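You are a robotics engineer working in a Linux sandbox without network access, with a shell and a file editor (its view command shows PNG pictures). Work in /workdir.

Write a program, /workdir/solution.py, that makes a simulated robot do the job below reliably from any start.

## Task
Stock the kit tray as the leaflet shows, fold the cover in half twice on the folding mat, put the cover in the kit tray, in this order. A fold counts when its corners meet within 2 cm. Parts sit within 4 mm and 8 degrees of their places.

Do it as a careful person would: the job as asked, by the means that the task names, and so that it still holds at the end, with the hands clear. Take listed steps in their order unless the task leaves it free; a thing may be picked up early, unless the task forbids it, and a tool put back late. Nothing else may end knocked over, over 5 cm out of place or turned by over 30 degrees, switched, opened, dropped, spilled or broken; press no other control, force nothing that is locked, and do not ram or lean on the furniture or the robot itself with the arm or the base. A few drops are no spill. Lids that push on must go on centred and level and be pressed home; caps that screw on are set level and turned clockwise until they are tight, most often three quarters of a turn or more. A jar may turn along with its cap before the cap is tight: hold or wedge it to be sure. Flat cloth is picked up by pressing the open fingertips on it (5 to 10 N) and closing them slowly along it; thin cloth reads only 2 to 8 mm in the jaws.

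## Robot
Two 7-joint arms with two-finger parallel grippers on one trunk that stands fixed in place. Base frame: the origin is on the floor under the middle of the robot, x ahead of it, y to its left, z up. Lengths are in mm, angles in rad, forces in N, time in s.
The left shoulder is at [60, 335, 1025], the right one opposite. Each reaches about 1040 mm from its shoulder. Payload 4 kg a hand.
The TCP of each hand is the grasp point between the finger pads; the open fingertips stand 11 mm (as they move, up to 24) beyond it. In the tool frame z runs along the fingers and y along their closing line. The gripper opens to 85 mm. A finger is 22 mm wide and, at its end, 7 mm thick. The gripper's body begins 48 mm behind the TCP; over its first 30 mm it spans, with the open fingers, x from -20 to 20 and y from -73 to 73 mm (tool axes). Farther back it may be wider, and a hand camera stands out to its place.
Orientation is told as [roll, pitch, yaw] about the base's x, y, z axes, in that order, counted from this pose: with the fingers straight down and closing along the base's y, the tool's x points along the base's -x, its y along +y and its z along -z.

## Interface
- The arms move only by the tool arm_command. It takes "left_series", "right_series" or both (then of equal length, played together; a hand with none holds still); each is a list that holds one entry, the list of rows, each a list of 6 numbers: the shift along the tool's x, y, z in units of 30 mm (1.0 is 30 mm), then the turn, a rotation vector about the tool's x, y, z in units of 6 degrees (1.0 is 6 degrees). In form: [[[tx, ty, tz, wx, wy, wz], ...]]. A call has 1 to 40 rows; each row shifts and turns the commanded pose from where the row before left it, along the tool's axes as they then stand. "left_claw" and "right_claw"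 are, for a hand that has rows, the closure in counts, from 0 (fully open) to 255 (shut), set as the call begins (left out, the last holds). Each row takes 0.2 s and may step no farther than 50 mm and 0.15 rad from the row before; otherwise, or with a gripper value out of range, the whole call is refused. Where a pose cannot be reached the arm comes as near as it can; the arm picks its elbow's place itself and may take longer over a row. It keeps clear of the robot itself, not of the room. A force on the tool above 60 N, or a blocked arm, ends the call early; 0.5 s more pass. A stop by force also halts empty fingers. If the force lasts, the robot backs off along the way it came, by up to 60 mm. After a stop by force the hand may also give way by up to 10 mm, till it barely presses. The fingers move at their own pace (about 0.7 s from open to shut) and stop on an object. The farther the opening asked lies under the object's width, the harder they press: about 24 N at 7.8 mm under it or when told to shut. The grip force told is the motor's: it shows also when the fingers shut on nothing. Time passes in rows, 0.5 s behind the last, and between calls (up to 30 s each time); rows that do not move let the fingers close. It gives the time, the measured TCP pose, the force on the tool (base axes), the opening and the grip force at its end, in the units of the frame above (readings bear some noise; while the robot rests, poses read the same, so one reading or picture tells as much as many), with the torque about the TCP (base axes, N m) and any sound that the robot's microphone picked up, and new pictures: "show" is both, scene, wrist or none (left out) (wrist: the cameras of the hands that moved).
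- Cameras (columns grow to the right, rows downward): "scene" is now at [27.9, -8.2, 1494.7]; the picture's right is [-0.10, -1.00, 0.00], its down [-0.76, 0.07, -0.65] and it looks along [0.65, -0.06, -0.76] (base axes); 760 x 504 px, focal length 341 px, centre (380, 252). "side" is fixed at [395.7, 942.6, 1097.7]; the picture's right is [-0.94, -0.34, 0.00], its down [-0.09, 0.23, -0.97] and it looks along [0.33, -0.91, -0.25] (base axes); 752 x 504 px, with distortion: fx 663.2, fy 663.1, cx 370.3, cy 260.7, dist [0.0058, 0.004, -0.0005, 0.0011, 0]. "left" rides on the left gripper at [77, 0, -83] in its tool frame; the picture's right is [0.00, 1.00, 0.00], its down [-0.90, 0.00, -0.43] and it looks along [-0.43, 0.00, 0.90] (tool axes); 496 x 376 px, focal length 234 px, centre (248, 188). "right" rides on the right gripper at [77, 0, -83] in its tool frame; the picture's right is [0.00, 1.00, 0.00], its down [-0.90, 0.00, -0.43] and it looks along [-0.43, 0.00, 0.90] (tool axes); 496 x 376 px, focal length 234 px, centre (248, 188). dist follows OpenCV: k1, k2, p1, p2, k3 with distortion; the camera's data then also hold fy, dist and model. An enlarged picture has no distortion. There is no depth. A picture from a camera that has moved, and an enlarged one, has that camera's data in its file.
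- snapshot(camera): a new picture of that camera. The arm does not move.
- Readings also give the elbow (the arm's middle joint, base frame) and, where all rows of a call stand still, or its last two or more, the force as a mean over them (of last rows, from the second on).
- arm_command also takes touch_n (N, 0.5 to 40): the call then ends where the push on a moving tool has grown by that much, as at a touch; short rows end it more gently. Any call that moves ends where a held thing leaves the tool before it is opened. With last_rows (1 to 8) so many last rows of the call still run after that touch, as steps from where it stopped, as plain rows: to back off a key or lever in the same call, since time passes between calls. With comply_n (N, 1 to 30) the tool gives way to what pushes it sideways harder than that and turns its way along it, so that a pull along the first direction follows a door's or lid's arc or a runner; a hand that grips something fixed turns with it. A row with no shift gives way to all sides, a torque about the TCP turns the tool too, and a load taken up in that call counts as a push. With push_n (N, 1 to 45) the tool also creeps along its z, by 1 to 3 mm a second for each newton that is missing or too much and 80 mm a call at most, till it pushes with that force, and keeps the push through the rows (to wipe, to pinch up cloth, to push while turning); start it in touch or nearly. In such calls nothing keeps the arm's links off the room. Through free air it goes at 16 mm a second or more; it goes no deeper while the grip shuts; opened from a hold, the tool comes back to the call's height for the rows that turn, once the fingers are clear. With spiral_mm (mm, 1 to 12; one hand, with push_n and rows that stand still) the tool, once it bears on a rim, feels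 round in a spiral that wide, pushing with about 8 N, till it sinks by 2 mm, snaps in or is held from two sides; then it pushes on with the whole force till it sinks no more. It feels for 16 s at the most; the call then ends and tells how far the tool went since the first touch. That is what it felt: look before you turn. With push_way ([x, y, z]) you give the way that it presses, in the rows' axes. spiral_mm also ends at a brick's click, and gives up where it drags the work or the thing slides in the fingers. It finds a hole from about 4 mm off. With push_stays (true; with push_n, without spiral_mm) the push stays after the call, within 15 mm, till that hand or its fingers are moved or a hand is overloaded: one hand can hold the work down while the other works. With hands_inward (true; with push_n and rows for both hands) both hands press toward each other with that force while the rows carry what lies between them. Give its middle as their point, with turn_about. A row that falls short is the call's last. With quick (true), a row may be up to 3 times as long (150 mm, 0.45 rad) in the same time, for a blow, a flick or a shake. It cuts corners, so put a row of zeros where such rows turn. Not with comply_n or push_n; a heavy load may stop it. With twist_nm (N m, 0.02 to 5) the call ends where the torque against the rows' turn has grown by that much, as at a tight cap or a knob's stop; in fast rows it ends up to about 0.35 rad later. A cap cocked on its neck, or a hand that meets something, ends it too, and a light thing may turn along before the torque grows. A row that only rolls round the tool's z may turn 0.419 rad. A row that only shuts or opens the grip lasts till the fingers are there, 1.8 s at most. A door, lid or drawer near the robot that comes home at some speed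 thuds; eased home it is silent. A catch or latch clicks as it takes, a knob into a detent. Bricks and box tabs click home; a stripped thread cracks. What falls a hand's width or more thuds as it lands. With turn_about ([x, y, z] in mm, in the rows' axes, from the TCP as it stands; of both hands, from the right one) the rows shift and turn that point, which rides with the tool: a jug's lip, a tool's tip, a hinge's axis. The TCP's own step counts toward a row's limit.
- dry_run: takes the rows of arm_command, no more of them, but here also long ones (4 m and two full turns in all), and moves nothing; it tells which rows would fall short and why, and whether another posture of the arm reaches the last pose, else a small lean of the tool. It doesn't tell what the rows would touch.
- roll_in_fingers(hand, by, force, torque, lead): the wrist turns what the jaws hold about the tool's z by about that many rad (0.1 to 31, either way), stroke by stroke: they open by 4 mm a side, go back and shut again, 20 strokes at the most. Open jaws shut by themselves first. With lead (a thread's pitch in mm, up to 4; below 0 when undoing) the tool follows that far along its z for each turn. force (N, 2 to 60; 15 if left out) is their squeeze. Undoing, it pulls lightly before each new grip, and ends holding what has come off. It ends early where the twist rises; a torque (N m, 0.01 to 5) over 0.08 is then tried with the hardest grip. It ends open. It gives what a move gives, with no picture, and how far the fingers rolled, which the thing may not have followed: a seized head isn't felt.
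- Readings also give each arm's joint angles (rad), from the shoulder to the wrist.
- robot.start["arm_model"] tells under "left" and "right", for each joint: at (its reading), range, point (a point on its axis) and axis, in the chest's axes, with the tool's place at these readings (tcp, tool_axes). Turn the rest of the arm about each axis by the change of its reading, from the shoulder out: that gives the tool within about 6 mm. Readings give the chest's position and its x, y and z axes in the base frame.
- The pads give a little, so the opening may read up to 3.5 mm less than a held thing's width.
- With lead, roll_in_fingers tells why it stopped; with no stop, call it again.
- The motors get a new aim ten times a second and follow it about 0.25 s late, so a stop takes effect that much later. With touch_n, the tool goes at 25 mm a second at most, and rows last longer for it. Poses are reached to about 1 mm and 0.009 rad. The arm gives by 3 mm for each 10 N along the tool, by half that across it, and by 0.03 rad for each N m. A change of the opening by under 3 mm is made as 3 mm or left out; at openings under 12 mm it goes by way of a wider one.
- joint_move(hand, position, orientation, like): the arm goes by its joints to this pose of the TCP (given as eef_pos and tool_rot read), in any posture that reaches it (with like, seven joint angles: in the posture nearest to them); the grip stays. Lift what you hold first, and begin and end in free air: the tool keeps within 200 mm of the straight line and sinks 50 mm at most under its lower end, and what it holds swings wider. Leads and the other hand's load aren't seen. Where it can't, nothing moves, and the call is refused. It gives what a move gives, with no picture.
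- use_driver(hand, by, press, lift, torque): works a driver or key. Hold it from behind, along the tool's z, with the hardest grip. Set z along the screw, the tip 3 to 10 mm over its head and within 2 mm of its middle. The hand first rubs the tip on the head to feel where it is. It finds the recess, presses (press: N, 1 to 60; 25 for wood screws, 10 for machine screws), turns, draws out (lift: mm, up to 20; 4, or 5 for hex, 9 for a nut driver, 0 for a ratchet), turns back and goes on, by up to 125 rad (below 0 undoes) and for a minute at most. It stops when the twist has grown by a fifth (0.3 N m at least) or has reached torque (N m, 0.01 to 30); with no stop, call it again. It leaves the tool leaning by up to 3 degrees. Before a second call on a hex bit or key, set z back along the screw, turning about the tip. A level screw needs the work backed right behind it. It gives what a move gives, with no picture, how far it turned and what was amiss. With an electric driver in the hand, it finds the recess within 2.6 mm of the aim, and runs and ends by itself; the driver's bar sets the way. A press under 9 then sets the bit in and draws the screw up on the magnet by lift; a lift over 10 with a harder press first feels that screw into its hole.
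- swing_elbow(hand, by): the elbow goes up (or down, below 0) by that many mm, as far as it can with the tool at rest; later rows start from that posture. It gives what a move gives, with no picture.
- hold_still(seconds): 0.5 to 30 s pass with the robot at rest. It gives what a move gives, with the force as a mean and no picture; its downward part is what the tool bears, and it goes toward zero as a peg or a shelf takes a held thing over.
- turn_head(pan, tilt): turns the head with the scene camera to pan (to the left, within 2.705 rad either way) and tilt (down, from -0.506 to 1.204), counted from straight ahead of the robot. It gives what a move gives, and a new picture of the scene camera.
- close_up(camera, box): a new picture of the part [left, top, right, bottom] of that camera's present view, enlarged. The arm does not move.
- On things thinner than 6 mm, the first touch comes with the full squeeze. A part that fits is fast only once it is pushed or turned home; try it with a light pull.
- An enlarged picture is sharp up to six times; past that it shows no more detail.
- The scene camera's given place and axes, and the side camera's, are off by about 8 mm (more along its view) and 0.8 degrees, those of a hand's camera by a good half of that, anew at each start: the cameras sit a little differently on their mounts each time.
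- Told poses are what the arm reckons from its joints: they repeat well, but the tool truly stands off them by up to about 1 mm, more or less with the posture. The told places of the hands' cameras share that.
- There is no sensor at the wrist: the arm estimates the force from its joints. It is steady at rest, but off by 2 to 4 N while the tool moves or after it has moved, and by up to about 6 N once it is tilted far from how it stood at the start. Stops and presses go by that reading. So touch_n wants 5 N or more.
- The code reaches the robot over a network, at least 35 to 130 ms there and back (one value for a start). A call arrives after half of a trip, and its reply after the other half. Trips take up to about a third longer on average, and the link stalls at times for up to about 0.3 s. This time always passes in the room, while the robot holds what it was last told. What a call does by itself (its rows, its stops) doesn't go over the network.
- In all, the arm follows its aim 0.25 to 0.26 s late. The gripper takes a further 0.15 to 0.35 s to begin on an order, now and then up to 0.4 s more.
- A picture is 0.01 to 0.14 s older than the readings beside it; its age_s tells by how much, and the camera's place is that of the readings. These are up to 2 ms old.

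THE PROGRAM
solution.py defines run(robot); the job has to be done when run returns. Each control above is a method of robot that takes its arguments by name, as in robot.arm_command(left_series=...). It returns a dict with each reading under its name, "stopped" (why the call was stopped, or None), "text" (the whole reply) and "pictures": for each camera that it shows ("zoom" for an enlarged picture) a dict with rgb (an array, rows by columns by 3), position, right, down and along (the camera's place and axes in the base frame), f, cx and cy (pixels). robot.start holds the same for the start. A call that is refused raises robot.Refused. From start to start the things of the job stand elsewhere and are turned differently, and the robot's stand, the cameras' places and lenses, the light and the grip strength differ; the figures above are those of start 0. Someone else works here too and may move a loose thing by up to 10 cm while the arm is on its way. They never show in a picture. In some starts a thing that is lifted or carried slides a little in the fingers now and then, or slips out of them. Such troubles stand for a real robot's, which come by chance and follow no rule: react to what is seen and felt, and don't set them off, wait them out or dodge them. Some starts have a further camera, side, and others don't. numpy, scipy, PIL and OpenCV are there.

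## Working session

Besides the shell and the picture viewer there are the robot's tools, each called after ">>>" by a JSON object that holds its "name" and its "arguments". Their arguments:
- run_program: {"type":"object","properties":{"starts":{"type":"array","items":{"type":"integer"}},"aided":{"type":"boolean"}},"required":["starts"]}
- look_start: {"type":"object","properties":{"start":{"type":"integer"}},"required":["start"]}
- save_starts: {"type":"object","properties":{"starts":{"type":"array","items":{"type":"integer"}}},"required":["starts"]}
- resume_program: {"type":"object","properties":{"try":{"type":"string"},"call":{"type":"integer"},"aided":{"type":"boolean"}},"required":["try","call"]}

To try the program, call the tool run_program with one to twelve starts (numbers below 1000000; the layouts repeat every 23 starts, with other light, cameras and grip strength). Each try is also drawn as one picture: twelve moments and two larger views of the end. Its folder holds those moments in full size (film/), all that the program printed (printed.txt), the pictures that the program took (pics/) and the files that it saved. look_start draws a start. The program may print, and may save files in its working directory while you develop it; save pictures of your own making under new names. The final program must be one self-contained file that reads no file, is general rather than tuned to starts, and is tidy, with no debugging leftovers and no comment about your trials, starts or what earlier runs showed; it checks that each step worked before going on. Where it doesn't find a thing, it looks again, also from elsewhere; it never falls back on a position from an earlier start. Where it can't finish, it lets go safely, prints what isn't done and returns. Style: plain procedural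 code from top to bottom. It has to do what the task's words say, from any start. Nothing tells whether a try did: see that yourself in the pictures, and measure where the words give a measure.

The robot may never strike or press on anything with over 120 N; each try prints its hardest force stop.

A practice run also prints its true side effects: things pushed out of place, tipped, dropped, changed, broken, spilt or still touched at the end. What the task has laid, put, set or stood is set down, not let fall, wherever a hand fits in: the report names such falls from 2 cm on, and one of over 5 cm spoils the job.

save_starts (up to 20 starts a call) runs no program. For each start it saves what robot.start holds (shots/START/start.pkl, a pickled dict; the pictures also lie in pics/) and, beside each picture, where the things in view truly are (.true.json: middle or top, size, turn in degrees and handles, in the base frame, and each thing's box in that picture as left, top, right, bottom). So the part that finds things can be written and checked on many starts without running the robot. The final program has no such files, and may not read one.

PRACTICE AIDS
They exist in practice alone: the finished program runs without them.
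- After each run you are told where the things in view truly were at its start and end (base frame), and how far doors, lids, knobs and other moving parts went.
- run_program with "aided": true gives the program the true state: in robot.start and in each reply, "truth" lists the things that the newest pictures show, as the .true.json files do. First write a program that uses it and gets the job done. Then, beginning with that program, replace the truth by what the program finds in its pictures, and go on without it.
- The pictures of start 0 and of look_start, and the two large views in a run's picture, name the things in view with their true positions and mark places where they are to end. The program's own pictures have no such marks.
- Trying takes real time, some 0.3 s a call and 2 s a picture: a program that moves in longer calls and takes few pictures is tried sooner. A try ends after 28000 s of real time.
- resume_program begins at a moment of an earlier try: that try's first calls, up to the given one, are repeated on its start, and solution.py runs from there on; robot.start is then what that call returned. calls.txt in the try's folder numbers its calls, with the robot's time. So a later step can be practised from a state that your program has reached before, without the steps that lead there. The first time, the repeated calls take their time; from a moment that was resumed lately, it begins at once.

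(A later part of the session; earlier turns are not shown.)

View /workdir/runs/055_start164/film.png

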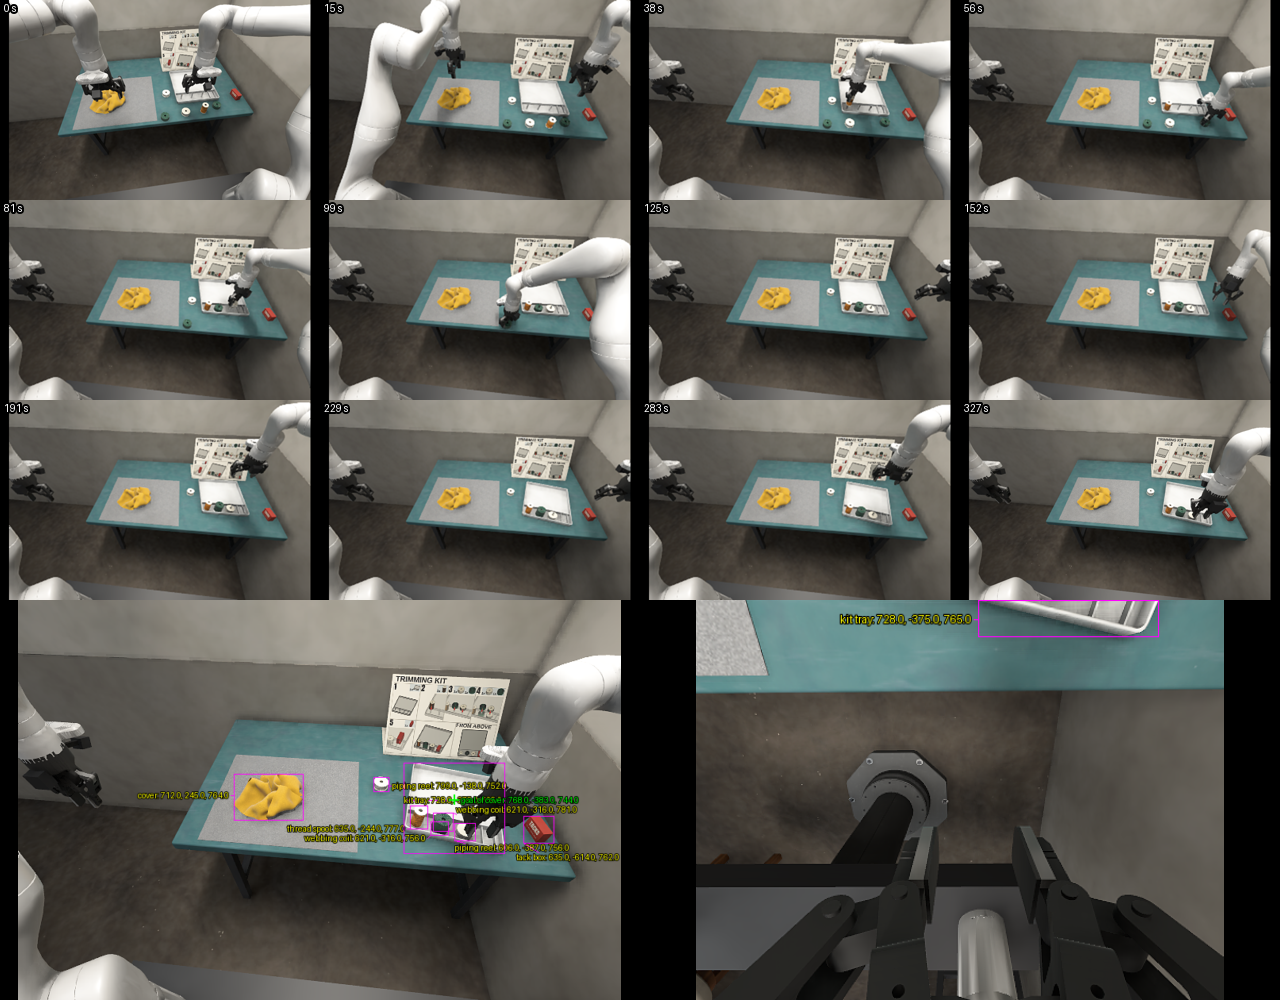

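```bash
cd /workdir; cat dev/survey.py dev/rescue.py; grep -v "^      cover" runs/055_start164/log.txt | cut -c1-200 | sed -n '/^#9[0-9] /,$p' | grep -v "close" | head -120
```

```text
def over_tray(x, y, z, yaw, lean=0.0):
    """A pose of the right hand given in the tray's frame, leaning towards its camera's side."""
    yaw += room["tray"][2]
    return np.r_[local_to_base(room["tray"], (x, y)), room["table"] + z, yaw, -lean * heading(yaw)]


def parked(hand):
    return vec(430, 600 if hand == "left" else -300, room["table"] + 260, home_yaw(hand), 0, 0)


def face_head(robot, place):
    pan = bearing(place[:2] - vec(30, 0))
    return note(robot.turn_head(pan=pan, tilt=0.83))["pictures"]["scene"]


def find_mat_and_tray(shots):
    pictures = [developed(camera, picture) for camera, picture in shots]
    table = table_level(pictures)
    mat = find_rectangle(pictures, MAT_SIZE, table)
    tray = None if mat is None else find_rectangle(pictures, TRAY_SIZE, table + 15, mat)
    if tray is not None:
        room.update(mat=mat, tray=tray, table=table)
    return tray is not None


def survey(robot):
    """Look at the table from several sides, calibrate the cameras on it and list the loose parts."""
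    shots = [(camera, robot.start["pictures"][camera]) for camera in CAMERAS]
    sides = [0, 500, -500]
    while not find_mat_and_tray(shots):
        if not sides:
            raise RuntimeError("the folding mat and the kit tray were not found")
        shots.append(("scene", face_head(robot, vec(720, sides.pop(0)))))
    room["wall"] = room["tray"][1] - 300
    room["scene"] = face_head(robot, room["mat"][:2] - vec(0, 120))
    mat, table, shots = room["mat"], room["table"], []
    lefts = [reaching("left", vec(mat[0] + x, mat[1] + y, table + z), yaw, least=lean) for x, y, z, yaw, lean in
             ((-70, 150, 280, 1.6, 0), (-130, 120, 290, 3.1, 0.35), (-150, 200, 170, 3.1, 0.2), (-70, 0, 280, 4.6, 0))]
    rights = [over_tray(*pose) for pose in ((-200, 110, 300, -1.57), (-265, -150, 300, -3.14, 0.3), (-200, 0, 170, -3.14, 0.25),
                                            (-200, -50, 290, -4.6), (-265, 150, 300, -3.14, 0.3))]
    for left, right in zip(lefts + [None], rights):
        move(robot, {"left": parked("left") if left is None else left, "right": right}, rest=2, grip={"left": 85, "right": 85})
        shots += [(hand, robot.snapshot(camera=hand)["pictures"][hand]) for hand in ("right", "left")[:1 + (left is not None)]]
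    shots.append(("scene", robot.snapshot(camera="scene")["pictures"]["scene"]))
    find_mat_and_tray(shots)
    balance_colours(shots)
    calibrate(shots, (36, 24, 14))
    views = [developed(camera, picture) for camera, picture in shots if camera == "right"]
    if calibrate(shots, (9, 9), find_parts(views)) > 0.6:
        raise RuntimeError("the cameras could not be calibrated on the mat and the tray")
    views = [developed(camera, picture) for camera, picture in shots if camera == "right"]
    room.update(wall=right_edge(views), parts=find_parts(views))


def look_again(robot, height=300):
    """Find the tray and the loose parts anew, from four places above them."""
    views = []
    for x, y in ((-275, -150), (-275, 0), (-275, 170), (-130, 0)):
        pose = over_tray(x, y, height, -np.pi, 0.3)
        pose[1] = max(pose[1], room["wall"] + 150)
        move(robot, {"right": pose}, rest=2, grip={"right": 85})
        views.append(snap(robot, "right"))
    level = room["table"] + TRAY_RIM
    for tray in (room["tray"], find_rectangle(views, TRAY_SIZE, level, room["mat"])):
        tray = None if tray is None else fit_rim(views, tray, TRAY_SIZE, level, True)
        if tray is not None:
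            room["tray"] = tray
            break
    room["parts"] = find_parts(views)
    return views


def label_is_upright(pictures, middle, frame):
    """Whether the large word on the box's sides stands over the small print, counted along the frame's z."""
    face, heights, white = lattice((-28, -19), (28.1, 19.1), 1.0), np.arange(-19, 20), 1e-9 + np.zeros(39)
    for picture, side in ((picture, side) for picture in pictures for side in (-1, 1)):
        facing = side * frame[:, 0] @ unit(picture["position"] - middle)
        rgb = colours_at(picture, middle + side * PARTS["box"][0] / 2 * frame[:, 0] + face @ frame[:, 1:].T)
        if facing > 0.3 and is_red(rgb).mean() > 0.4:
            redness = tint(rgb, 0, 1)
            white += facing * np.clip(np.percentile(redness, 70) - redness - 0.05, 0, 1).mean(0)
    LOG('label', np.int32(white / white.max() * 9))
    return np.convolve(white, np.ones(11), "same").argmax() > 19


def known_parts():
    """Kind and middle of each part that is known to stand on the table or in the tray."""
    return ([(kind, at_level(frame, room["table"] + PARTS[kind][1] / 2)) for kind, frame in room["parts"]]
            + [(kind, at_level(place_in_tray(y), room["table"] + TRAY_FLOOR + foot + PARTS[kind][1] / 2)) for kind, y, foot in room["stocked"]])


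def block(frame, size, height):
    corners = local_to_base(frame, (lattice((0, 0), (2, 2), 1).reshape(-1, 2) - 0.5) * size)
    return np.r_[at_level(corners, room["table"]), at_level(corners, room["table"] + height)]


def blacked(picture, solids):
    """The picture with the solids that these sets of points span painted black."""
    rgb = picture["rgb"].copy()
    for points in solids:
        cv2.fillConvexPoly(rgb, pixel_hull(picture, points), (0, 0, 0))
    return dict(picture, rgb=rgb)


def showing_only(picture, kind):
    """The picture without the things that have the colour of this kind of part, but are known to be something else."""
    hidden = [middle + solid(name, (-2, -1)) for name, middle in known_parts() if name != "box"] * (kind in ("coil", "reel"))
    hidden += [block(room["mat"], MAT_SIZE + 8, 40)] * (kind != "box") + [block(room["tray"], TRAY_SIZE + 6, TRAY_RIM + 1)] * (kind == "reel")
    ground = on_level(picture, lattice((0, 0), picture["rgb"].shape[:2], 1)[..., ::-1], room["table"])
    on_table = (ground[..., 0] > room["mat"][0] - MAT_SIZE[0] / 2 - 12) & (ground[..., 1] > room["wall"] + 7)
    return blacked(dict(picture, rgb=picture["rgb"] * (on_table | (kind == "box"))[..., None]), hidden)


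def fit_fallen(pictures, kind, near):
    """Middle and axes of a part, however it lies, from its outlines in the pictures, or None."""
    def misses(state, frame):
        points = state[:3] + solid(kind, (2, 2.5) if kind == "spool" else (0, 0)) @ (turn(state[3:]) @ frame).T
        overlaps = np.concatenate([hull_misses(picture, outline, points) for picture, outline in seen])
        return np.r_[np.minimum(overlaps, 0.4 * overlaps), state[3:]]

    colour, pictures = dict(spool=is_thread, coil=is_webbing, reel=is_pale, box=is_red)[kind], [showing_only(picture, kind) for picture in pictures]
    if near is None:
        grid = lattice((room["tray"][0] - 290, room["wall"]), room["tray"][:2] + (150, 290), 3.0)
        votes = sum(colour(plan_view(picture, grid, room["table"] + 25)) for picture in pictures)
        near = grid[peak(cv2.GaussianBlur(np.float32(votes) ** 2, (0, 0), 3))]
    seen = [(picture, body_outline(picture, colour, block(np.r_[near[:2], 0], 110, 60))) for picture in pictures]
    seen = [(picture, outline) for picture, outline in seen
            if outline is not None and outline.min() > 1 and (outline.max(0) < np.array(picture["rgb"].shape[1::-1]) - 2).all()]
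    if len(seen) < 2:
        return None
    start = np.r_[np.median([on_level(picture, outline.mean(0), room["table"] + 25) for picture, outline in seen], axis=0), 0, 0, 0]
    frames = [turn(UP * yaw) @ turn(tip) for yaw in np.arange(4) * np.pi / 4 for tip in np.pi / 2 * np.diag([1, 1, 0])]
    fit, frame = min(((least_squares(misses, start, args=(frame,), loss="cauchy", f_scale=1.5, x_scale=[1] * 3 + [0.03] * 3, max_nfev=30), frame)
                      for frame in frames), key=lambda entry: entry[0].cost)
    LOG('fallen fit', len(seen), np.percentile(np.abs(fit.fun), [50, 80]))
    middle, frame = fit.x[:3], turn(fit.x[3:]) @ frame
    if np.median(np.abs(fit.fun)) > 1.6 or not 0 < middle[2] - room["table"] < 90:
        return None
    upright = label_is_upright(pictures, middle, frame) if kind == "box" else frame[2, 2] > 0
    return middle, frame if upright else frame * [1, -1, -1]


def find_stray_reel(pictures):
    """Middle and axes of a reel in the tray, which only its hole tells from the pale floor, or None."""
    grid, levels = lattice(room["tray"][:2] - 190, room["tray"][:2] + 190, 2.0), room["table"] + np.arange(26, 80, 4)
    scores = np.array([np.sort([round_scores(picture, "reel", grid, level, 0) for picture in pictures], axis=0)[:-1].sum(0) for level in levels])
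    tops = [middle + UP * PARTS[kind][1] / 2 for kind, middle in known_parts()]
    while scores.max() > 0.7:
        level, row, column = peak(scores)
        top = at_level(grid[row, column], levels[level])
        holes = [hole_in(picture, top) for picture in pictures if all(norm(project(picture, top) - project(picture, other)) > 12 for other in tops)]
        LOG('stray', top, round(scores.max(), 2), [hole and np.round(hole[1:], 1).tolist() for hole in holes])
        if sum(hole is not None and abs(hole[1] - HOLE) + abs(hole[2] - HOLE) < 1.6 for hole in holes) > 1:
            return top - UP * PARTS["reel"][1] / 2, np.eye(3)
        scores[:, np.linalg.norm(grid - top[:2], axis=-1) < 12] = 0
    return None


def find_fallen(pictures, kind, near=None):
    """A part that is not among the known ones, looked for around the place, or on all the table about the tray."""
    return fit_fallen(pictures, kind, near) or (find_stray_reel(pictures) if kind == "reel" else None)


def pitched(place, yaw, lean):
    return np.r_[place, yaw, -lean * heading(yaw)]


def ways_to_grip(kind, frame):
    """For each level line that the jaws can close along: yaw, width, and the axis to be stood upright or level."""
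    width, height, _ = PARTS[kind]
    if kind == "box":
        lines = [(frame[:, 0], width, 2), (frame[:, 1], BOX_LENGTH, 2), (frame[:, 2], height, 0)]
    elif abs(frame[2, 2]) < 0.97:
        lines = [(unit(np.cross(UP, frame[:, 2])), width, 2)]
    else:
        lines = [(np.r_[heading(angle), 0], width, 2) for angle in np.arange(12) * np.pi / 12]
    return [(yaw, width, axis) for line, width, axis in lines if abs(line[2]) < 0.6
            for yaw in bearing(line) + np.pi * np.arange(-3.5, 1) if -6 < yaw < 0]


def plan_rescue(kind, middle, frame):
    """Grip, opening, width and the lean at which the part is then put down: upright if that can be done at once."""
    best = np.inf, None
    for yaw, width, axis in ways_to_grip(kind, frame):
        tilt = np.arctan2(frame[:2, axis] @ heading(yaw), frame[2, axis])
        for lean, along, depth, spare in product((0, 0.3, -0.3, -0.6, -0.75, 0.8, 0.95), (0, -9, 9, -18, 18), (6, 0, -6), (18, 9)):
            if abs(along) > 9 * (kind in ("spool", "box")) * (1 + (abs(lean) < 0.4)):
                continue
            jaws = min(width + spare, 85)
            pose = pitched(middle + np.r_[along * heading(yaw), -depth], yaw, lean)
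            pose[:3] -= (tip_length(width) - 8) * axes(pose)[:, 2]
            for quarters in range(-2, 3):
                last = lean - tilt + quarters * np.pi / 2
                askew = (abs(quarters) if kind == "box" else quarters % 2) if axis == 2 else 1.2
                cost = (20 * askew + 3 * abs(lean) + 3 * abs(last) + 0.3 * abs(along) + 0.4 * (6 - depth) - 0.3 * spare
                        + 0.5 * abs(yaw + 2.6) + 2 * CHANCE.random())
                if -0.85 < last < 1 and cost < best[0] and within_reach("right", pose) and within_reach("right", shifted(pose, z=90)):
                    cost += 10 * max(4 - min(clearance(pose, gap, room["parts"]) for gap in (jaws, width)), 0)
                    best = min(best, (cost, (pose, jaws, width, last)), key=lambda entry: entry[0])
    LOG('rescue plan', best, best[1] and clearance(best[1][0], best[1][1], room['parts']))
    return best[1]


def free_spots():
    return local_to_base(room["tray"], [(-225, y) for y in range(-160, 240, 30)] + [(x, 215) for x in (-160, -120, -60)])


def rescue(robot, kind, middle):
    """Take up a part that has fallen, from wherever it lies, and put it on a free spot, turned toward upright."""
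    views = []
    for x, y, lean in ((-110, 0, 0.3), (-20, -45, 0.1), (-20, 45, 0.1), (20, 0, -0.1)):
        pose = pitched(at_level((middle[0] + x, max(middle[1] + y, room["wall"] + 110)), room["table"] + 170), -np.pi, lean)
        move(robot, {"right": pose}, rest=2, grip={"right": 85})
        views.append(snap(robot, "right"))
    found = find_fallen(views, kind, middle)
    LOG('fallen', kind, found and (found[0], found[1][:, 2]), [(t['centre'], t['yaw'], t['tilt']) for t in _D['all'] or [] if t['name'].endswith(kind)])
    plan = found and plan_rescue(kind, *found)
    if not plan or not approach(robot, plan[0], plan[1]):
        return
    (middle, frame), (pose, jaws, width, lean) = found, plan
    move(robot, {"right": pose}, step=8, touch_n=7)
    stay(robot, ["right"], 4, grip={"right": 0})
    if abs(opening("right") - width) < 10:
        place, tool = measured("right")
        put_down(robot, kind, tool.T @ (middle - place) * [1, 0, 1], tool.T @ frame, lean)
    stay(robot, ["right"], 3, grip={"right": min(max(opening("right") + 10, jaws * (opening("right") < 5)), 85)})
    rise(robot, 170)


def put_down(robot, kind, middle, frame, lean):
    """Lower a held part, whose middle and axes are given in the tool's, onto the best free spot."""
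    options = []
    for spot, yaw in product(free_spots(), -np.pi / 6 * np.arange(1, 12)):
        pose = pitched(at_level(spot, room["table"]), yaw, lean)
        lie = axes(pose) @ frame
        pose[:3] += UP * (solid(kind) @ lie[2]).max() - axes(pose) @ middle
        handy = lie[:2, 2] @ (-0.4, 0.9)
        if within_reach("right", pose) and within_reach("right", shifted(pose, z=90)):
            space = min([norm(spot - other[:2]) for _, other in room["parts"]] + [110])
            options.append((space / 4 + 3 * min(clearance(pose, opening("right") + 10, room["parts"]), 8) - abs(yaw - here("right")[3])
                            - norm(spot - here("right")[:2]) / 60 + 12 * (handy if kind == "box" else abs(handy)), pose))
    pose = max(options, key=lambda option: option[0])[1]
    high = room["table"] + 135
    lifted = shifted(here("right"), z=max(high - here("right")[2], 30))
    route = [lifted, shifted(lifted, y=max(0, room["wall"] + 150 - lifted[1])), shifted(pose, z=high - pose[2]), shifted(pose, z=18)]
    if move(robot, {"right": route}, step=28, rest=1):
        move(robot, {"right": shifted(pose, z=-14)}, step=4, touch_n=6)


def sits_in_place(robot, kind, y, foot):
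    """Look at a part that has been let go in the tray."""
    place, level = place_in_tray(y), room["table"] + TRAY_FLOOR + foot + PARTS[kind][1]
    move(robot, {"right": over_tray(PEG_ROW - 60, y, 170, -np.pi, 0.1)}, rest=2, grip={"right": 85})
    picture = snap(robot, "right")
    if kind == "box":
        found = find_box([picture], level)
        LOG('C sits', kind, None if found is None else found - place)
        return found is not None and norm(found[:2] - place[:2]) < 8 and abs(wrap(found[2] - place[2], np.pi)) < 0.15
    ring = at_level(place[:2] + (PARTS[kind][0] / 2 - 6) * heading(np.arange(36) * np.pi / 18).T, level)
    LOG('C sits', kind, foot, (is_webbing if kind == "coil" else is_pale)(colours_at(picture, ring[None])).mean())
    return (is_webbing if kind == "coil" else is_pale)(colours_at(picture, ring[None])).mean() > 0.6


def is_missing(kind):
    return sum(part[0] == kind for part in room["parts"] + room["stocked"]) < sum(step[0] == kind for step in KIT)


def empty_hand(robot):
    """Put down the part that the right hand still holds, if any, and lift the hand clear."""
    stay(robot, ["right"], 2)
    held = room["held"]
    if held and opening("right") > 15:
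        put_down(robot, held["kind"], held["top"] - held["axes"][:, 2] * PARTS[held["kind"]][1] / 2, held["axes"], held["lean"])
    if held:
        let_go(robot)
    rise(robot, 150)


def stock_tray(robot):
    for kind, y, foot in KIT:
        for attempt in range(9):
            TAG(kind, y, foot, attempt)
            if stock_part(robot, kind, y, foot):
                let_go(robot)
                if sits_in_place(robot, kind, y, foot):
                    room["stocked"].append((kind, y, foot))
                    break
            empty_hand(robot)
            views = look_again(robot, 300 - 50 * (attempt % 2))
            for _ in range(3):
                fallen = is_missing(kind) and find_fallen(views, kind)
                if not fallen:
                    break
                rescue(robot, kind, fallen[0])
                views = look_again(robot, 300)
        else:
            raise RuntimeError("the %s could not be put into the tray" % kind)


def begin(robot):
    note(robot.start)
    room.update(arm_model=robot.start["arm_model"], wall=-560.0, stocked=[], held=None,
                error={camera: np.zeros(6) for camera in CAMERAS}, gain={camera: np.ones(3) for camera in CAMERAS})
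#90 110.0 arm_c 3 |r [661.0, -311.6, 882.1] r[0.0, 0.0, -2.31] F[0.6, -0.5, -0.6] w56.5 e-380
#91 112.4 arm_c 9 right_claw=0 |r [600.8, -312.3, 910.5] r[0.0, 0.1, -3.14] F[0.7, 0.0, -0.3] w85.3 e-352
C sits coil 24.0 1.0
== reel -36.0 25.0 0
plan ('reel', array([ 716., -144.,    0.])) [-2.36  0.   50.   68.  ]
#93 115.4 arm_c 11 right_claw=0 |r [695.6, -385.4, 900.2] r[-0.0, 0.3, -2.3] F[0.1, 2.5, 0.5] w85.3 e-472
tray [ 778.98 -347.8     0.  ] [ 778.74 -347.97    0.  ]
#95 117.8 arm_c 9 right_claw=51 |r [715.6, -143.9, 842.0] r[0.0, 0.0, -2.35] F[2.0, -0.4, 0.1] w68.4 e-264
spot [ 715.98 -143.84    0.  ]
#97 119.3 arm_c 4 |r [716.0, -143.8, 793.2] r[-0.0, -0.0, -2.36] F[-0.1, 0.1, 2.0] w68.4 e-265
spot None
#99 120.3 arm_c 2 |r [716.0, -143.7, 793.4] r[-0.0, -0.0, -2.36] F[-0.1, -0.2, 1.9] w68.4 e-265
#100 121.5 arm_c 3 |r [715.4, -143.0, 891.3] r[-0.0, -0.0, -2.35] F[1.0, -0.7, 0.8] w68.4 e-261
#101 124.7 arm_c 13 right_claw=0 |r [502.7, -497.0, 1041.9] r[0.0, 0.3, 3.14] F[0.7, 2.6, 0.7] w85.3 e-387
#103 126.6 arm_c 6 right_claw=0 |r [503.8, -348.4, 1041.0] r[0.0, 0.3, 3.14] F[-0.1, -0.6, -0.8] w85.3 e-353
#105 128.6 arm_c 7 right_claw=0 |r [504.3, -177.5, 1041.4] r[0.0, 0.3, 3.14] F[1.6, -0.4, 1.1] w85.3 e-329
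#107 130.8 arm_c 8 right_claw=0 |r [648.5, -348.9, 1041.6] r[0.0, 0.3, 3.14] F[-1.4, -0.2, 0.9] w85.3 e-382
fallen fit 3 [1.21 5.89]
#109 134.6 arm_c 9 right_claw=0 |r [521.8, -557.3, 910.3] r[0.0, 0.3, 3.14] F[-0.6, 0.4, -0.2] w85.3 e-483
#111 136.2 arm_c 5 right_claw=0 |r [611.4, -557.8, 911.1] r[0.0, 0.1, 3.14] F[1.2, -0.2, -0.5] w85.3 e-485
#113 137.4 arm_c 3 right_claw=0 |r [612.9, -550.4, 911.3] r[0.0, 0.1, -3.14] F[-1.2, 1.2, 0.7] w85.3 e-482
#115 139.0 arm_c 4 right_claw=0 |r [651.7, -557.5, 911.5] r[-0.0, -0.1, 3.14] F[0.3, -0.2, 1.4] w85.3 e-476
fallen fit 4 [2.29 5.31]
stray [ 658.61 -417.9   767.28] 2.62 [None, None, None, [7.3, 6.3]]
stray [ 690.61 -447.9   767.28] 2.46 [None, None, [5.9, 4.0], [6.2, 4.1]]
stray [ 670.61 -413.9   767.28] 2.34 [None, None, None, None]
stray [ 672.61 -437.9   803.28] 2.25 [None, None, None, [7.1, 5.3]]
stray [ 672.61 -449.9   771.28] 2.21 [[8.1, 3.7], [7.4, 4.0], [7.6, 3.6], [7.4, 4.1]]
stray [ 660.61 -387.9   771.28] 2.19 []
stray [ 660.61 -447.9   767.28] 2.13 [[6.7, 3.6], [7.6, 3.9], [6.6, 3.9], [8.0, 4.4]]
stray [ 660.61 -429.9   791.28] 2.08 [None, None, None, None]
stray [ 642.61 -447.9   767.28] 2.04 [[7.4, 3.9], None, [6.8, 3.5], None]
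stray [ 678.61 -425.9   787.28] 1.99 [None, None, None, None]
stray [ 646.61 -411.9   767.28] 1.97 [None, None, None, None]
stray [ 660.61 -459.9   795.28] 1.94 [None, [6.2, 3.6], [6.6, 3.4], [6.7, 3.7]]
stray [ 672.61 -461.9   799.28] 1.93 [None, [7.0, 3.5], [7.8, 3.1], [6.9, 3.7]]
stray [ 688.61 -481.9   771.28] 1.8 [None, None, None, None]
stray [ 682.61 -413.9   779.28] 1.79 [[4.3, 7.6], None, None, None]
stray [ 658.61 -481.9   771.28] 1.66 [None, None, None, None]
stray [ 648.61 -459.9   795.28] 1.64 [None, [6.9, 3.7], None, None]
stray [ 690.61 -463.9   803.28] 1.64 [[3.8, 3.2], [6.2, 4.0], [5.9, 5.3], None]
stray [ 670.61 -481.9   771.28] 1.63 [None, None, None, None]
stray [ 646.61 -481.9   771.28] 1.6 [None, None, None, None]
stray [ 650.61 -437.9   811.28] 1.54 [None, None, None, None]
stray [ 630.61 -447.9   767.28] 1.51 [[6.6, 4.0], None, None, [6.1, 3.9]]
stray [ 686.61 -401.9   771.28] 1.45 [None, None, None, None]
stray [ 648.61 -425.9   787.28] 1.32 [None, None, None, None]
stray [ 664.61 -399.9   787.28] 1.21 [None]
stray [ 660.61 -375.9   771.28] 1.17 []
stray [ 634.61 -481.9   767.28] 1.14 [[6.0, 5.7], [7.3, 5.5], [6.8, 5.7], [6.9, 5.4]]
fallen reel (array([ 634.61, -481.9 ,  754.78]), array([0., 0., 1.])) [([799.0, -138.0, 752.0], 143.0, 0), ([660.0, -385.0, 756.0], -140.0, 0)]
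rescue plan (np.float64(7.375191335061745), (array([ 637.99, -483.85,  773.39,   -3.67,   -0.26,    0.15]), 59.0, 50.0, np.float64(-0.3))) 3.7331434133164976
#117 143.9 arm_c 9 right_claw=78 |r [638.1, -484.2, 843.7] r[0.0, -0.3, 2.62] F[0.7, -0.4, 0.6] w59.0 e-459
#118 147.3 arm_c 9 touch_n=7 |r [637.9, -483.7, 772.8] r[0.0, -0.3, 2.62] F[2.8, 0.2, 0.0] w59.0 e-463
#119 149.3 arm_c 4 right_claw=255 |r [637.3, -484.4, 773.1] r[0.0, -0.3, 2.65] F[-1.9, -1.2, 1.2] w33.5 e-461
#120 150.8 arm_c 3 right_claw=125 |r [638.5, -483.8, 772.5] r[-0.0, -0.3, 2.62] F[1.2, 1.2, 0.2] w43.6 e-463
#121 152.2 arm_c 4 |r [612.5, -483.7, 911.6] r[-0.0, -0.3, 2.62] F[2.3, 1.2, -0.9] w43.6 e-453
#122 155.0 arm_c 11 right_claw=0 |r [503.8, -497.8, 1041.1] r[0.0, 0.3, -3.14] F[1.5, -1.0, 0.3] w85.3 e-395
#124 156.8 arm_c 6 right_claw=0 |r [504.3, -347.8, 1042.0] r[0.0, 0.3, 3.14] F[1.3, 1.7, -0.5] w85.3 e-357
#126 158.9 arm_c 7 right_claw=0 |r [503.9, -177.8, 1041.1] r[0.0, 0.3, 3.14] F[1.0, 0.2, 1.1] w85.3 e-336
#128 161.1 arm_c 8 right_claw=0 |r [648.5, -348.2, 1040.7] r[0.0, 0.3, 3.14] F[0.2, 0.6, 1.3] w85.3 e-394
fallen fit 3 [1.83 4.93]
stray [ 662.71 -239.91  811.28] 2.59 []
stray [ 676.71 -257.91  811.28] 1.99 [None, None, None, None]
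stray [ 692.71 -391.91  771.28] 1.96 [None, None, None, None]
stray [ 692.71 -379.91  771.28] 1.92 [[5.5, 8.3], None, None, None]
stray [ 690.71 -367.91  775.28] 1.75 [None, [6.1, 8.2], None, None]
stray [ 690.71 -403.91  775.28] 1.63 [None, [7.0, 8.3], [3.5, 7.9], None]
stray [ 662.71 -387.91  767.28] 1.52 []
stray [ 674.71 -269.91  819.28] 1.49 [None, [3.7, 7.9], None, None]
stray [ 680.71 -359.91  799.28] 1.48 [[3.6, 7.1], [3.6, 7.5], [5.0, 8.1], None]
stray [ 692.71 -425.91  767.28] 1.47 [[3.8, 8.4], None, None, None]
stray [ 680.71 -375.91  799.28] 1.43 [None, None, [4.9, 8.3], None]
stray [ 678.71 -401.91  803.28] 1.38 [None, [6.4, 7.8], None, None]
stray [ 674.71 -389.91  815.28] 1.35 [None, None, None]
stray [ 672.71 -417.91  819.28] 1.33 [None, None, None, None]
stray [ 688.71 -461.91  779.28] 1.3 [[3.8, 7.6], None, [7.9, 5.4], None]
stray [ 690.71 -261.91  779.28] 1.3 [[3.5, 6.2], [3.8, 7.3], None, None]
stray [ 692.71 -355.91  771.28] 1.29 [[3.9, 7.4], [3.5, 6.9], [3.9, 7.1], None]
stray [ 692.71 -443.91  767.28] 1.21 [None, [4.9, 7.2], None, None]
stray [ 692.71 -479.91  767.28] 1.16 [[4.0, 7.2], [3.6, 6.1], [7.8, 5.5], None]
stray [ 680.71 -433.91  799.28] 1.16 [[3.7, 6.3], None, None, None]
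stray [ 686.71 -273.91  787.28] 1.11 [[3.2, 7.6], [3.3, 7.1], None, None]
stray [ 682.71 -347.91  795.28] 1.07 [None, None, [3.6, 7.5], None]
stray [ 632.71 -393.91  771.28] 1.05 [None, [7.3, 7.5], None, None]
stray [ 680.71 -447.91  799.28] 1.0 [None, None, [7.8, 5.1], None]
stray [ 632.71 -371.91  775.28] 0.98 [None, None, [4.4, 5.8], [6.4, 8.6]]
stray [ 648.71 -251.91  767.28] 0.92 [None, None, None, None]
stray [ 638.71 -243.91  807.28] 0.92 [None, None, None, [6.0, 7.9]]
stray [ 656.71 -261.91  807.28] 0.91 [None, None, None, None]
stray [ 656.71 -415.91  779.28] 0.9 [[7.7, 3.9], None, [7.6, 4.0], None]
stray [ 674.71 -245.91  767.28] 0.89 [None, None, None]
stray [ 634.71 -407.91  791.28] 0.89 [None, None, [8.1, 3.5], [3.9, 6.6]]
stray [ 710.71 -213.91  767.28] 0.88 [None, None, None, [7.0, 4.8]]
stray [ 684.71 -415.91  787.28] 0.87 [[3.5, 8.2], None, None, None]
stray [ 694.71 -343.91  767.28] 0.87 [[3.9, 7.8], [3.3, 7.6], None, None]
stray [ 638.71 -267.91  819.28] 0.8 [None, None, [7.4, 4.0], None]
stray [ 650.71 -227.91  771.28] 0.78 [None, None, None]
stray [ 670.71 -367.91  819.28] 0.77 [None, None, None]
stray [ 638.71 -419.91  815.28] 0.77 [None, None, [6.9, 4.3], [3.8, 6.0]]
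stray [ 634.71 -213.91  767.28] 0.76 [[8.2, 6.2], None, None, [7.9, 4.7]]
stray [ 632.71 -347.91  799.28] 0.76 [None, None, None, [3.7, 6.9]]
stray [ 670.71 -351.91  819.28] 0.74 [None, None, None, None]
stray [ 638.71 -225.91  803.28] 0.74 [[6.5, 5.8], [7.9, 4.6], None, [7.3, 4.3]]
stray [ 690.71 -215.91  779.28] 0.74 [None, None, None, [6.0, 4.0]]
stray [ 676.71 -281.91  811.28] 0.74 [None, None, None, None]
stray [ 624.71 -419.91  819.28] 0.74 [None, None, [7.8, 4.1], None]
stray [ 648.71 -479.91  767.28] 0.72 [None, None, None, None]
stray [ 678.71 -335.91  807.28] 0.71 [None, None, None, None]
stray [ 632.71 -479.91  767.28] 0.7 [None, [7.0, 4.5], None, [6.9, 5.8]]
== reel -36.0 25.0 1
#130 165.0 arm_c 2 |r [648.4, -348.0, 1040.9] r[0.0, 0.3, 3.14] F[0.0, 0.8, 1.6] w85.3 e-393
#131 166.0 arm_c 2 |r [648.4, -348.1, 1040.9] r[0.0, 0.3, 3.14] F[0.2, 0.4, 1.5] w85.3 e-393
#132 168.2 arm_c 8 right_claw=0 |r [503.6, -496.7, 991.5] r[0.0, 0.3, 3.14] F[-0.1, 0.1, 0.3] w85.3 e-426
#134 170.0 arm_c 6 right_claw=0 |r [504.0, -347.6, 991.1] r[0.0, 0.3, 3.14] F[-0.1, -1.8, -0.3] w85.3 e-377
#136 172.0 arm_c 7 right_claw=0 |r [503.7, -177.7, 992.2] r[0.0, 0.3, 3.14] F[0.5, -0.1, 0.2] w85.3 e-338
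#138 174.3 arm_c 8 right_claw=0 |r [648.9, -348.2, 991.0] r[0.0, 0.3, 3.14] F[1.4, -1.7, 0.7] w85.3 e-412
fallen fit 3 [1.67 5.5 ]
stray [ 663.08 -241.89  811.28] 2.42 []
stray [ 693.08 -393.89  767.28] 2.14 [None, None, None, None]
```

```bash
cd /workdir; cat dev/vision.py
```

```text
def camera_axes(picture):
    return np.column_stack([picture["right"], picture["down"], picture["along"]])


def corrected(picture, error):
    frame = camera_axes(picture)
    right, down, along = (frame @ turn(error[3:] / 1000)).T
    return dict(picture, position=picture["position"] + frame @ error[:3], right=right, down=down, along=along)


def developed(camera, picture):
    """The picture with its camera's mounting error and colour cast taken out."""
    rgb = np.asarray(picture["rgb"], np.float32) * np.float32(room["gain"][camera])
    return dict(corrected(picture, room["error"][camera]), rgb=rgb)


def snap(robot, camera):
    return developed(camera, robot.snapshot(camera=camera)["pictures"][camera])


def zoom_on(robot, camera, picture, points):
    pixels = project(picture, points).reshape(-1, 2)
    size = np.array(picture["rgb"].shape[1::-1])
    low, high = np.clip(pixels.min(0), 0, size - 40), np.clip(pixels.max(0), 40, size)
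    box = [int(value) for value in (*low, *np.maximum(high, low + 40))]
    return developed(camera, robot.close_up(camera=camera, box=box)["pictures"]["zoom"])


def project(picture, points):
    local = (np.asarray(points, float) - picture["position"]) @ camera_axes(picture)
    return local[..., :2] / np.maximum(local[..., 2:], 1.0) * picture["f"] + [picture["cx"], picture["cy"]]


def sight_line(picture, pixels):
    local = (np.asarray(pixels, float) - [picture["cx"], picture["cy"]]) / picture["f"]
    return local @ camera_axes(picture)[:, :2].T + picture["along"]


def on_level(picture, pixels, z):
    line = sight_line(picture, pixels)
    return picture["position"] + line * (z - picture["position"][2]) / line[..., 2:]


def at_level(points, z):
    points = np.asarray(points, float)[..., :2]
    return np.concatenate([points, np.full(points.shape[:-1] + (1,), float(z))], -1)


def colours_at(picture, points):
    pixels = (project(picture, points) - 0.5).astype(np.float32)
    return cv2.remap(picture["rgb"], pixels[..., 0], pixels[..., 1], cv2.INTER_LINEAR)


def lattice(low, high, cell):
    return np.stack(np.meshgrid(*[np.arange(a, b, cell) for a, b in zip(low, high)], indexing="ij"), -1)


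def plan_view(picture, grid, z):
    return colours_at(picture, at_level(grid, z))


def peak(scores):
    return np.unravel_index(np.argmax(scores), scores.shape)


def tint(rgb, first, second):
    return (rgb[..., first] - rgb[..., second]) / (rgb[..., first] + rgb[..., second] + 10)


def is_table(rgb):
    return (tint(rgb, 1, 0) > 0.1) & (tint(rgb, 2, 0) > 0.04) & (rgb[..., 1] > 25)


def is_pale(rgb):
    return (tint(rgb, 1, 0) < 0.08) & (tint(rgb, 0, 2) < 0.2) & (rgb[..., 1] > 55)


def is_webbing(rgb):
    return (tint(rgb, 1, 0) > 0.08) & (tint(rgb, 1, 2) > 0.035)


def is_red(rgb):
    return (tint(rgb, 0, 1) > 0.25) & (tint(rgb, 1, 2) < 0.17)


def is_thread(rgb):
    return (tint(rgb, 0, 1) > 0.1) & (tint(rgb, 1, 2) > 0.18)


def local_to_base(frame, points):
    points = np.asarray(points, float)
    return frame[:2] + points[..., :1] * heading(frame[2]) + points[..., 1:2] * heading(frame[2] + np.pi / 2)


def base_to_local(frame, points):
    return (np.asarray(points, float)[..., :2] - frame[:2]) @ np.column_stack(
        [heading(frame[2]), heading(frame[2] + np.pi / 2)])


def outside(frame, size, points):
    return (np.abs(base_to_local(frame, points)) - size / 2).max(-1)


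def table_level(pictures):
    """Roughly the table's height: just under the level at which the pictures agree best on what stands on it."""
    def agreement(z):
        views = np.array([plan_view(picture, lattice(*WORKSPACE, 8.0), z) for picture in pictures])
        table, other = is_table(views).sum(0), (is_pale(views) | (tint(views, 0, 2) > 0.3)).sum(0)
        return (table * (table - 1)).sum() / ((table * (table - 1 + other)).sum() + 1)

    return max(np.arange(600.0, 900.0, 8.0), key=agreement) - 8


def find_rectangle(pictures, size, z, beside=None):
    """Frame of the pale rectangle of this size that stands out from the table, or None."""
    grid, offsets = lattice(*WORKSPACE, 6.0), lattice((-360, -360), (361, 361), 6.0)
    views = np.array([plan_view(picture, grid, z) for picture in pictures])
    pale, table = is_pale(views).sum(0), is_table(views).sum(0)
    bare = cv2.findNonZero(cv2.erode(np.uint8(table > pale), np.ones((3, 3))))
    if bare is None:
        return None
    top = cv2.dilate(cv2.fillConvexPoly(np.zeros(table.shape, np.uint8), cv2.convexHull(bare), 1), np.ones((7, 7)))
    evidence = np.float32(top * (pale - table) / np.maximum(pale + table, 1))
    if beside is not None:
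        evidence[outside(beside, MAT_SIZE, grid) < 10] = 0
    best = 0.3, None
    for yaw in np.arange(-0.36, 0.37, 0.06):
        beyond = outside(vec(0, 0, yaw), size, offsets)
        inner, outer = (cv2.filter2D(evidence, -1, np.float32(band / band.sum()), borderType=cv2.BORDER_CONSTANT)
                        for band in (abs(beyond + 24) < 20, abs(beyond - 13) < 11))
        score = np.maximum(inner, 0) * (0.5 - outer / 2)
        if score.max() > best[0]:
            best = score.max(), np.r_[grid[peak(score)], yaw]
    return best[1]


def rim_points(picture, frame, size, z, span, raised):
    """Rows of [column, row, axis, side] where a pale rectangle's edge shows against the table."""
    found = []
    for axis, side in ((0, 1), (0, -1), (1, 1), (1, -1)):
        if raised and side * base_to_local(frame, picture["position"])[axis] > size[axis] / 2:
            continue
        along, across = np.arange(22 - size[1 - axis] / 2, size[1 - axis] / 2 - 21, 6.0), np.arange(-span, span, 0.25)
        local = np.zeros((len(along), len(across), 2))
        local[..., axis], local[..., 1 - axis] = side * (size[axis] / 2 + across), along[:, None]
        points = at_level(local_to_base(frame, local), z)
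        for line, row in zip(points, cv2.blur(colours_at(picture, points), (5, 1))):
            table = is_table(row)
            change = np.flatnonzero(~table[:-1] & table[1:])
            if len(change) != 1 or not 14 <= change[0] < len(row) - 16:
                continue
            line, row = line[change[0] - 14:change[0] + 16], row[change[0] - 14:change[0] + 16]
            top = np.argmax(row[:15, 0]) if raised else 0
            bright, dark = row[top, 0] if raised else row[:5, 0].mean(), row[-5:, 0].mean()
            if is_pale(row[top]) and is_table(row[-1]) and bright > 1.4 * dark:
                index = top + np.clip((row[top:, 0] - dark) / (bright - dark) * 2 - 0.5, 0, 1).sum() - 0.5
                found.append(np.r_[project(picture, line[0] + index * (line[1] - line[0])), axis, side])
    return np.reshape(found, (-1, 4))


def rim_misses(picture, marks, frame, size, z):
    local = base_to_local(frame, on_level(picture, marks[:, :2], z))
    axis = marks[:, 2].astype(int)
    return marks[:, 3] * local[np.arange(len(marks)), axis] - size[axis] / 2


def fit_rim(pictures, frame, size, z, raised):
    """The rectangle's frame refined from its edges, or None if they do not show where they should."""
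    for span in (20, 9):
        marks = [rim_points(picture, frame, size, z, span, raised) for picture in pictures]
        if min(sum((found[:, 2] == axis).sum() for found in marks) for axis in (0, 1)) < 6:
            return None
        fit = least_squares(lambda state: np.concatenate([rim_misses(picture, found, state, size, z)
                                                          for picture, found in zip(pictures, marks)]),
                            frame, loss="soft_l1", f_scale=0.5, x_scale=[1, 1, 0.005])
        frame = fit.x
    return frame if np.median(np.abs(fit.fun)) < 1 else None


def ring_mean(image, cell, inner, outer):
    reach = int(outer / cell) * cell
    radius = np.linalg.norm(lattice((-reach, -reach), (reach + 0.1, reach + 0.1), cell), axis=-1)
    ring = np.float32((radius >= inner) & (radius <= outer))
    return cv2.filter2D(np.float32(image), -1, ring / ring.sum())


def round_scores(picture, kind, grid, z, apart=0.7):
    """How well the top of a spool, coil or reel fits at each point of a grid with 2 mm cells."""
    view, radius = plan_view(picture, grid, z), PARTS[kind][0] / 2
    face = is_webbing(view) if kind == "coil" else is_pale(view)
    dark = 1 - ring_mean(view[..., 1], 2, 0, 4) / (ring_mean(view[..., 1], 2, 9, 14) + 1)
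    alone = 1 - apart * ring_mean(face, 2, radius + 2, radius + 6)
    return np.clip(dark / 0.6, 0, 1) * ring_mean(face, 2, 9, radius - 2) ** 2 * alone


def hole_in(picture, guess, span=4.0, plane=np.eye(3)):
    """Centre and half axes of the hole near the guess, as they appear in the plane's x and y, or None."""
    def light(points):
        return colours_at(picture, guess + points @ plane[:, :2].T)[..., 1]

    grid = lattice((-span - 9, -span - 9), (span + 9.1, span + 9.1), 0.5)
    shade = np.log(light(grid) + 8)
    step = (ring_mean(shade, 0.5, 6.5, 8.5) - ring_mean(shade, 0.5, 3.5, 5.5)) * (np.abs(grid).max(-1) <= span)
    centre, ways, radii = grid[peak(step)], heading(np.arange(48) * np.pi / 24).T, np.arange(3.0, 9.0, 0.04)
    terms = np.column_stack([np.ones(48), ways, ways[:, 0] ** 2 - ways[:, 1] ** 2])
    for _ in range(2):
        slope = np.diff(cv2.GaussianBlur(light(centre + ways[:, None] * radii[:, None]), (41, 1), 7), axis=1)
        edge = radii[np.argmax(slope, axis=1)]
        fit = least_squares(lambda shape: terms @ shape - edge, vec(HOLE, 0, 0, 0), loss="soft_l1", f_scale=0.08)
        centre = centre + fit.x[1:3]
    if step.max() < 0.15 or np.percentile(np.abs(fit.fun), 60) > 0.6:
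        return None
    return guess + plane[:, :2] @ centre, fit.x[0] + fit.x[3], fit.x[0] - fit.x[3]


def solid(kind, trim=(0, 0)):
    """Points that span a part, about its middle; the box's x runs across its width."""
    width, height, _ = PARTS[kind]
    if kind == "box":
        return (lattice((0, 0, 0), (2, 2, 2), 1).reshape(-1, 3) - 0.5) * [width, BOX_LENGTH, height]
    return np.array([(*(width / 2 - trim[0]) * heading(angle), side * (height / 2 - trim[1]))
                     for angle in np.arange(24) * np.pi / 12 for side in (-1, 1)])


def pixel_hull(picture, points):
    return cv2.convexHull(np.int32(project(picture, points).clip(-9999, 9999)))


def body_outline(picture, colour, window=None):
    """The convex outline, in pixels, of the largest patch of this colour within the solid that the window spans, or None."""
    mask = np.uint8(colour(cv2.blur(picture["rgb"], (2, 2))))
    if window is not None:
        mask &= cv2.fillConvexPoly(np.zeros_like(mask), pixel_hull(picture, window), 1)
    mask = cv2.morphologyEx(mask, cv2.MORPH_OPEN, np.ones((3, 3), np.uint8))
    count, labels, stats, _ = cv2.connectedComponentsWithStats(cv2.dilate(mask, np.ones((5, 5), np.uint8)))
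    if count < 2 or stats[1:, 4].max() < 200:
        return None
    rows, columns = np.nonzero((labels == 1 + np.argmax(stats[1:, 4])) & (mask > 0))
    return cv2.convexHull(np.int32(np.column_stack([columns, rows])))[:, 0] * 1.0


def hull_misses(picture, outline, points):
    """How far, in mm, a solid with these points overlaps the outline in 24 directions."""
    ways = heading(np.arange(24) * np.pi / 12)
    depth = (points[np.argsort(points[:, 2])[len(points) // 2:]].mean(0) - picture["position"]) @ picture["along"]
    return ((project(picture, points) @ ways).max(0) - (outline @ ways).max(0) - 1.3) * depth / picture["f"] - 0.4


def box_misses(picture, outline, top, frame):
    return hull_misses(picture, outline, top + (solid("box") - UP * PARTS["box"][1] / 2) @ frame.T)


def find_box(pictures, z):
    """Frame of the standing tack box (yaw across its width) whose top is on this level, or None."""
    fits = []
    for picture in pictures:
        outline = body_outline(picture, is_red)
        for yaw in np.arange(0 if outline is None else 3) * np.pi / 3:
            fits.append(least_squares(lambda state: box_misses(picture, outline, at_level(state, z), turn(UP * state[2])),
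                                      np.r_[on_level(picture, outline.mean(0), z - 20)[:2], yaw],
                                      loss="soft_l1", x_scale=[1, 1, 0.03], max_nfev=25))
    best = min(fits, key=lambda fit: fit.cost, default=None)
    return best.x if best is not None and np.percentile(np.abs(best.fun), 80) < 2.5 else None


def find_parts(pictures):
    """The parts that stand outside the tray, each as (kind, frame)."""
    grid, parts = lattice((380, -950), (1050, 500), 2.0), []
    loose = (outside(room["tray"], TRAY_SIZE, grid) > 8) & (grid[..., 0] < room["tray"][0] + 130)
    scores = {kind: loose * sum(cv2.dilate(round_scores(picture, kind, grid, room["table"] + PARTS[kind][1]), np.ones((3, 3)))
                                for picture in pictures) for kind in ("spool", "coil", "reel")}
    while len(parts) < 5:
        wanted = [kind for kind in scores if sum(k == kind for k, _ in parts) < sum(step[0] == kind for step in KIT)]
        kind = max(wanted, key=lambda name: scores[name].max())
        if scores[kind].max() < 1.25:
            break
        place = grid[peak(cv2.GaussianBlur(scores[kind], (0, 0), 1))]
        parts.append((kind, np.r_[place, 0]))
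        for score in scores.values():
            score[np.linalg.norm(grid - place, axis=-1) < 36] = 0
    box = find_box(pictures, room["table"] + PARTS["box"][1])
    return parts + [("box", box)] * int(box is not None and outside(room["tray"], TRAY_SIZE, box) > 8)


def calibrate(shots, spans, parts=()):
    """Fit the cameras' mounting errors, the mat, the tray and the table's height to edges and holes."""
    holes = [(PARTS[kind][1], frame[:2]) for kind, frame in parts if kind != "box"]
    state = np.concatenate([room["error"][camera] for camera in CAMERAS]
                           + [room["mat"], room["tray"], [room["table"]]] + [place for _, place in holes])
    spread = np.r_[[3] * 3, [5] * 3, [3] * 3, [5] * 3, [5, 5, 10], [9] * 3]

    def view(state, camera, picture):
        return corrected(picture, state[6 * CAMERAS.index(camera):][:6] - room["error"][camera])

    def rims(state):
        return (state[18:21], MAT_SIZE, state[24] + MAT_TOP), (state[21:24], TRAY_SIZE, state[24] + TRAY_RIM)

    def hole_top(state, index):
        return np.r_[state[25 + 2 * index:27 + 2 * index], state[24] + holes[index][0]]

    def misses(state):
        found = [0.3 * state[:18] / spread, 0.003 * (state - first)[18:]]
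        for (camera, picture), edges, spots in zip(shots, marks, sightings):
            picture = view(state, camera, picture)
            found += [0.3 * rim_misses(picture, edge, *rim) for edge, rim in zip(edges, rims(state))]
            found += [project(picture, hole_top(state, index)) - pixel for index, pixel in spots]
        return np.concatenate(found)

    first, shots = state, [(camera, developed(camera, picture)) for camera, picture in shots]
    for span in spans:
        marks, sightings = [], []
        for camera, picture in shots:
            picture = view(state, camera, picture)
            marks.append([rim_points(picture, *rim, span, raised) for raised, rim in enumerate(rims(state))])
            spots = [(index, hole_in(picture, hole_top(state, index))) for index in range(len(holes))]
            sightings.append([(index, project(picture, hole[0])) for index, hole in spots
                              if hole is not None and abs(hole[1] - HOLE) + abs(hole[2] - HOLE) < 1.5])
        scale = np.r_[spread, [3, 3, 0.01] * 2, [3] * (len(state) - 24)]
        state = least_squares(misses, state, loss="soft_l1", f_scale=span / 30, x_scale=scale, max_nfev=15).x
    room.update(error=dict(zip(CAMERAS, state[:18].reshape(3, 6))), mat=state[18:21], tray=state[21:24], table=state[24])
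    return np.median(np.abs(misses(state)))


def balance_colours(shots):
    grid = lattice(*WORKSPACE, 6.0)
    grey = (outside(room["mat"], MAT_SIZE, grid) < -15) | (outside(room["tray"], TRAY_SIZE, grid) < -30)
    for camera in CAMERAS:
        rgb = np.concatenate([plan_view(developed(camera, picture), grid, room["table"])[grey]
                              for name, picture in shots if name == camera])
        rgb = rgb[is_pale(rgb) & (rgb.max(1) < 245)]
        if len(rgb) > 200:
            room["gain"][camera] = room["gain"][camera] * np.median(rgb[:, 1:2] / rgb, axis=0)


def right_edge(pictures):
    """The y at which the table ends on the right; a wall may stand anywhere beyond it."""
    grid = lattice((room["tray"][0] - 260, -1100), (room["tray"][0] + 40, room["tray"][1]), 3.0)
    table = is_table(np.array([plan_view(picture, grid, room["table"]) for picture in pictures])).any(0)
    ends = [grid[0, np.argmax(np.convolve(row, np.ones(4), "same") > 3), 1] for row in table if row.sum() > 8]
    return float(np.median(ends)) if ends else room["wall"]
```

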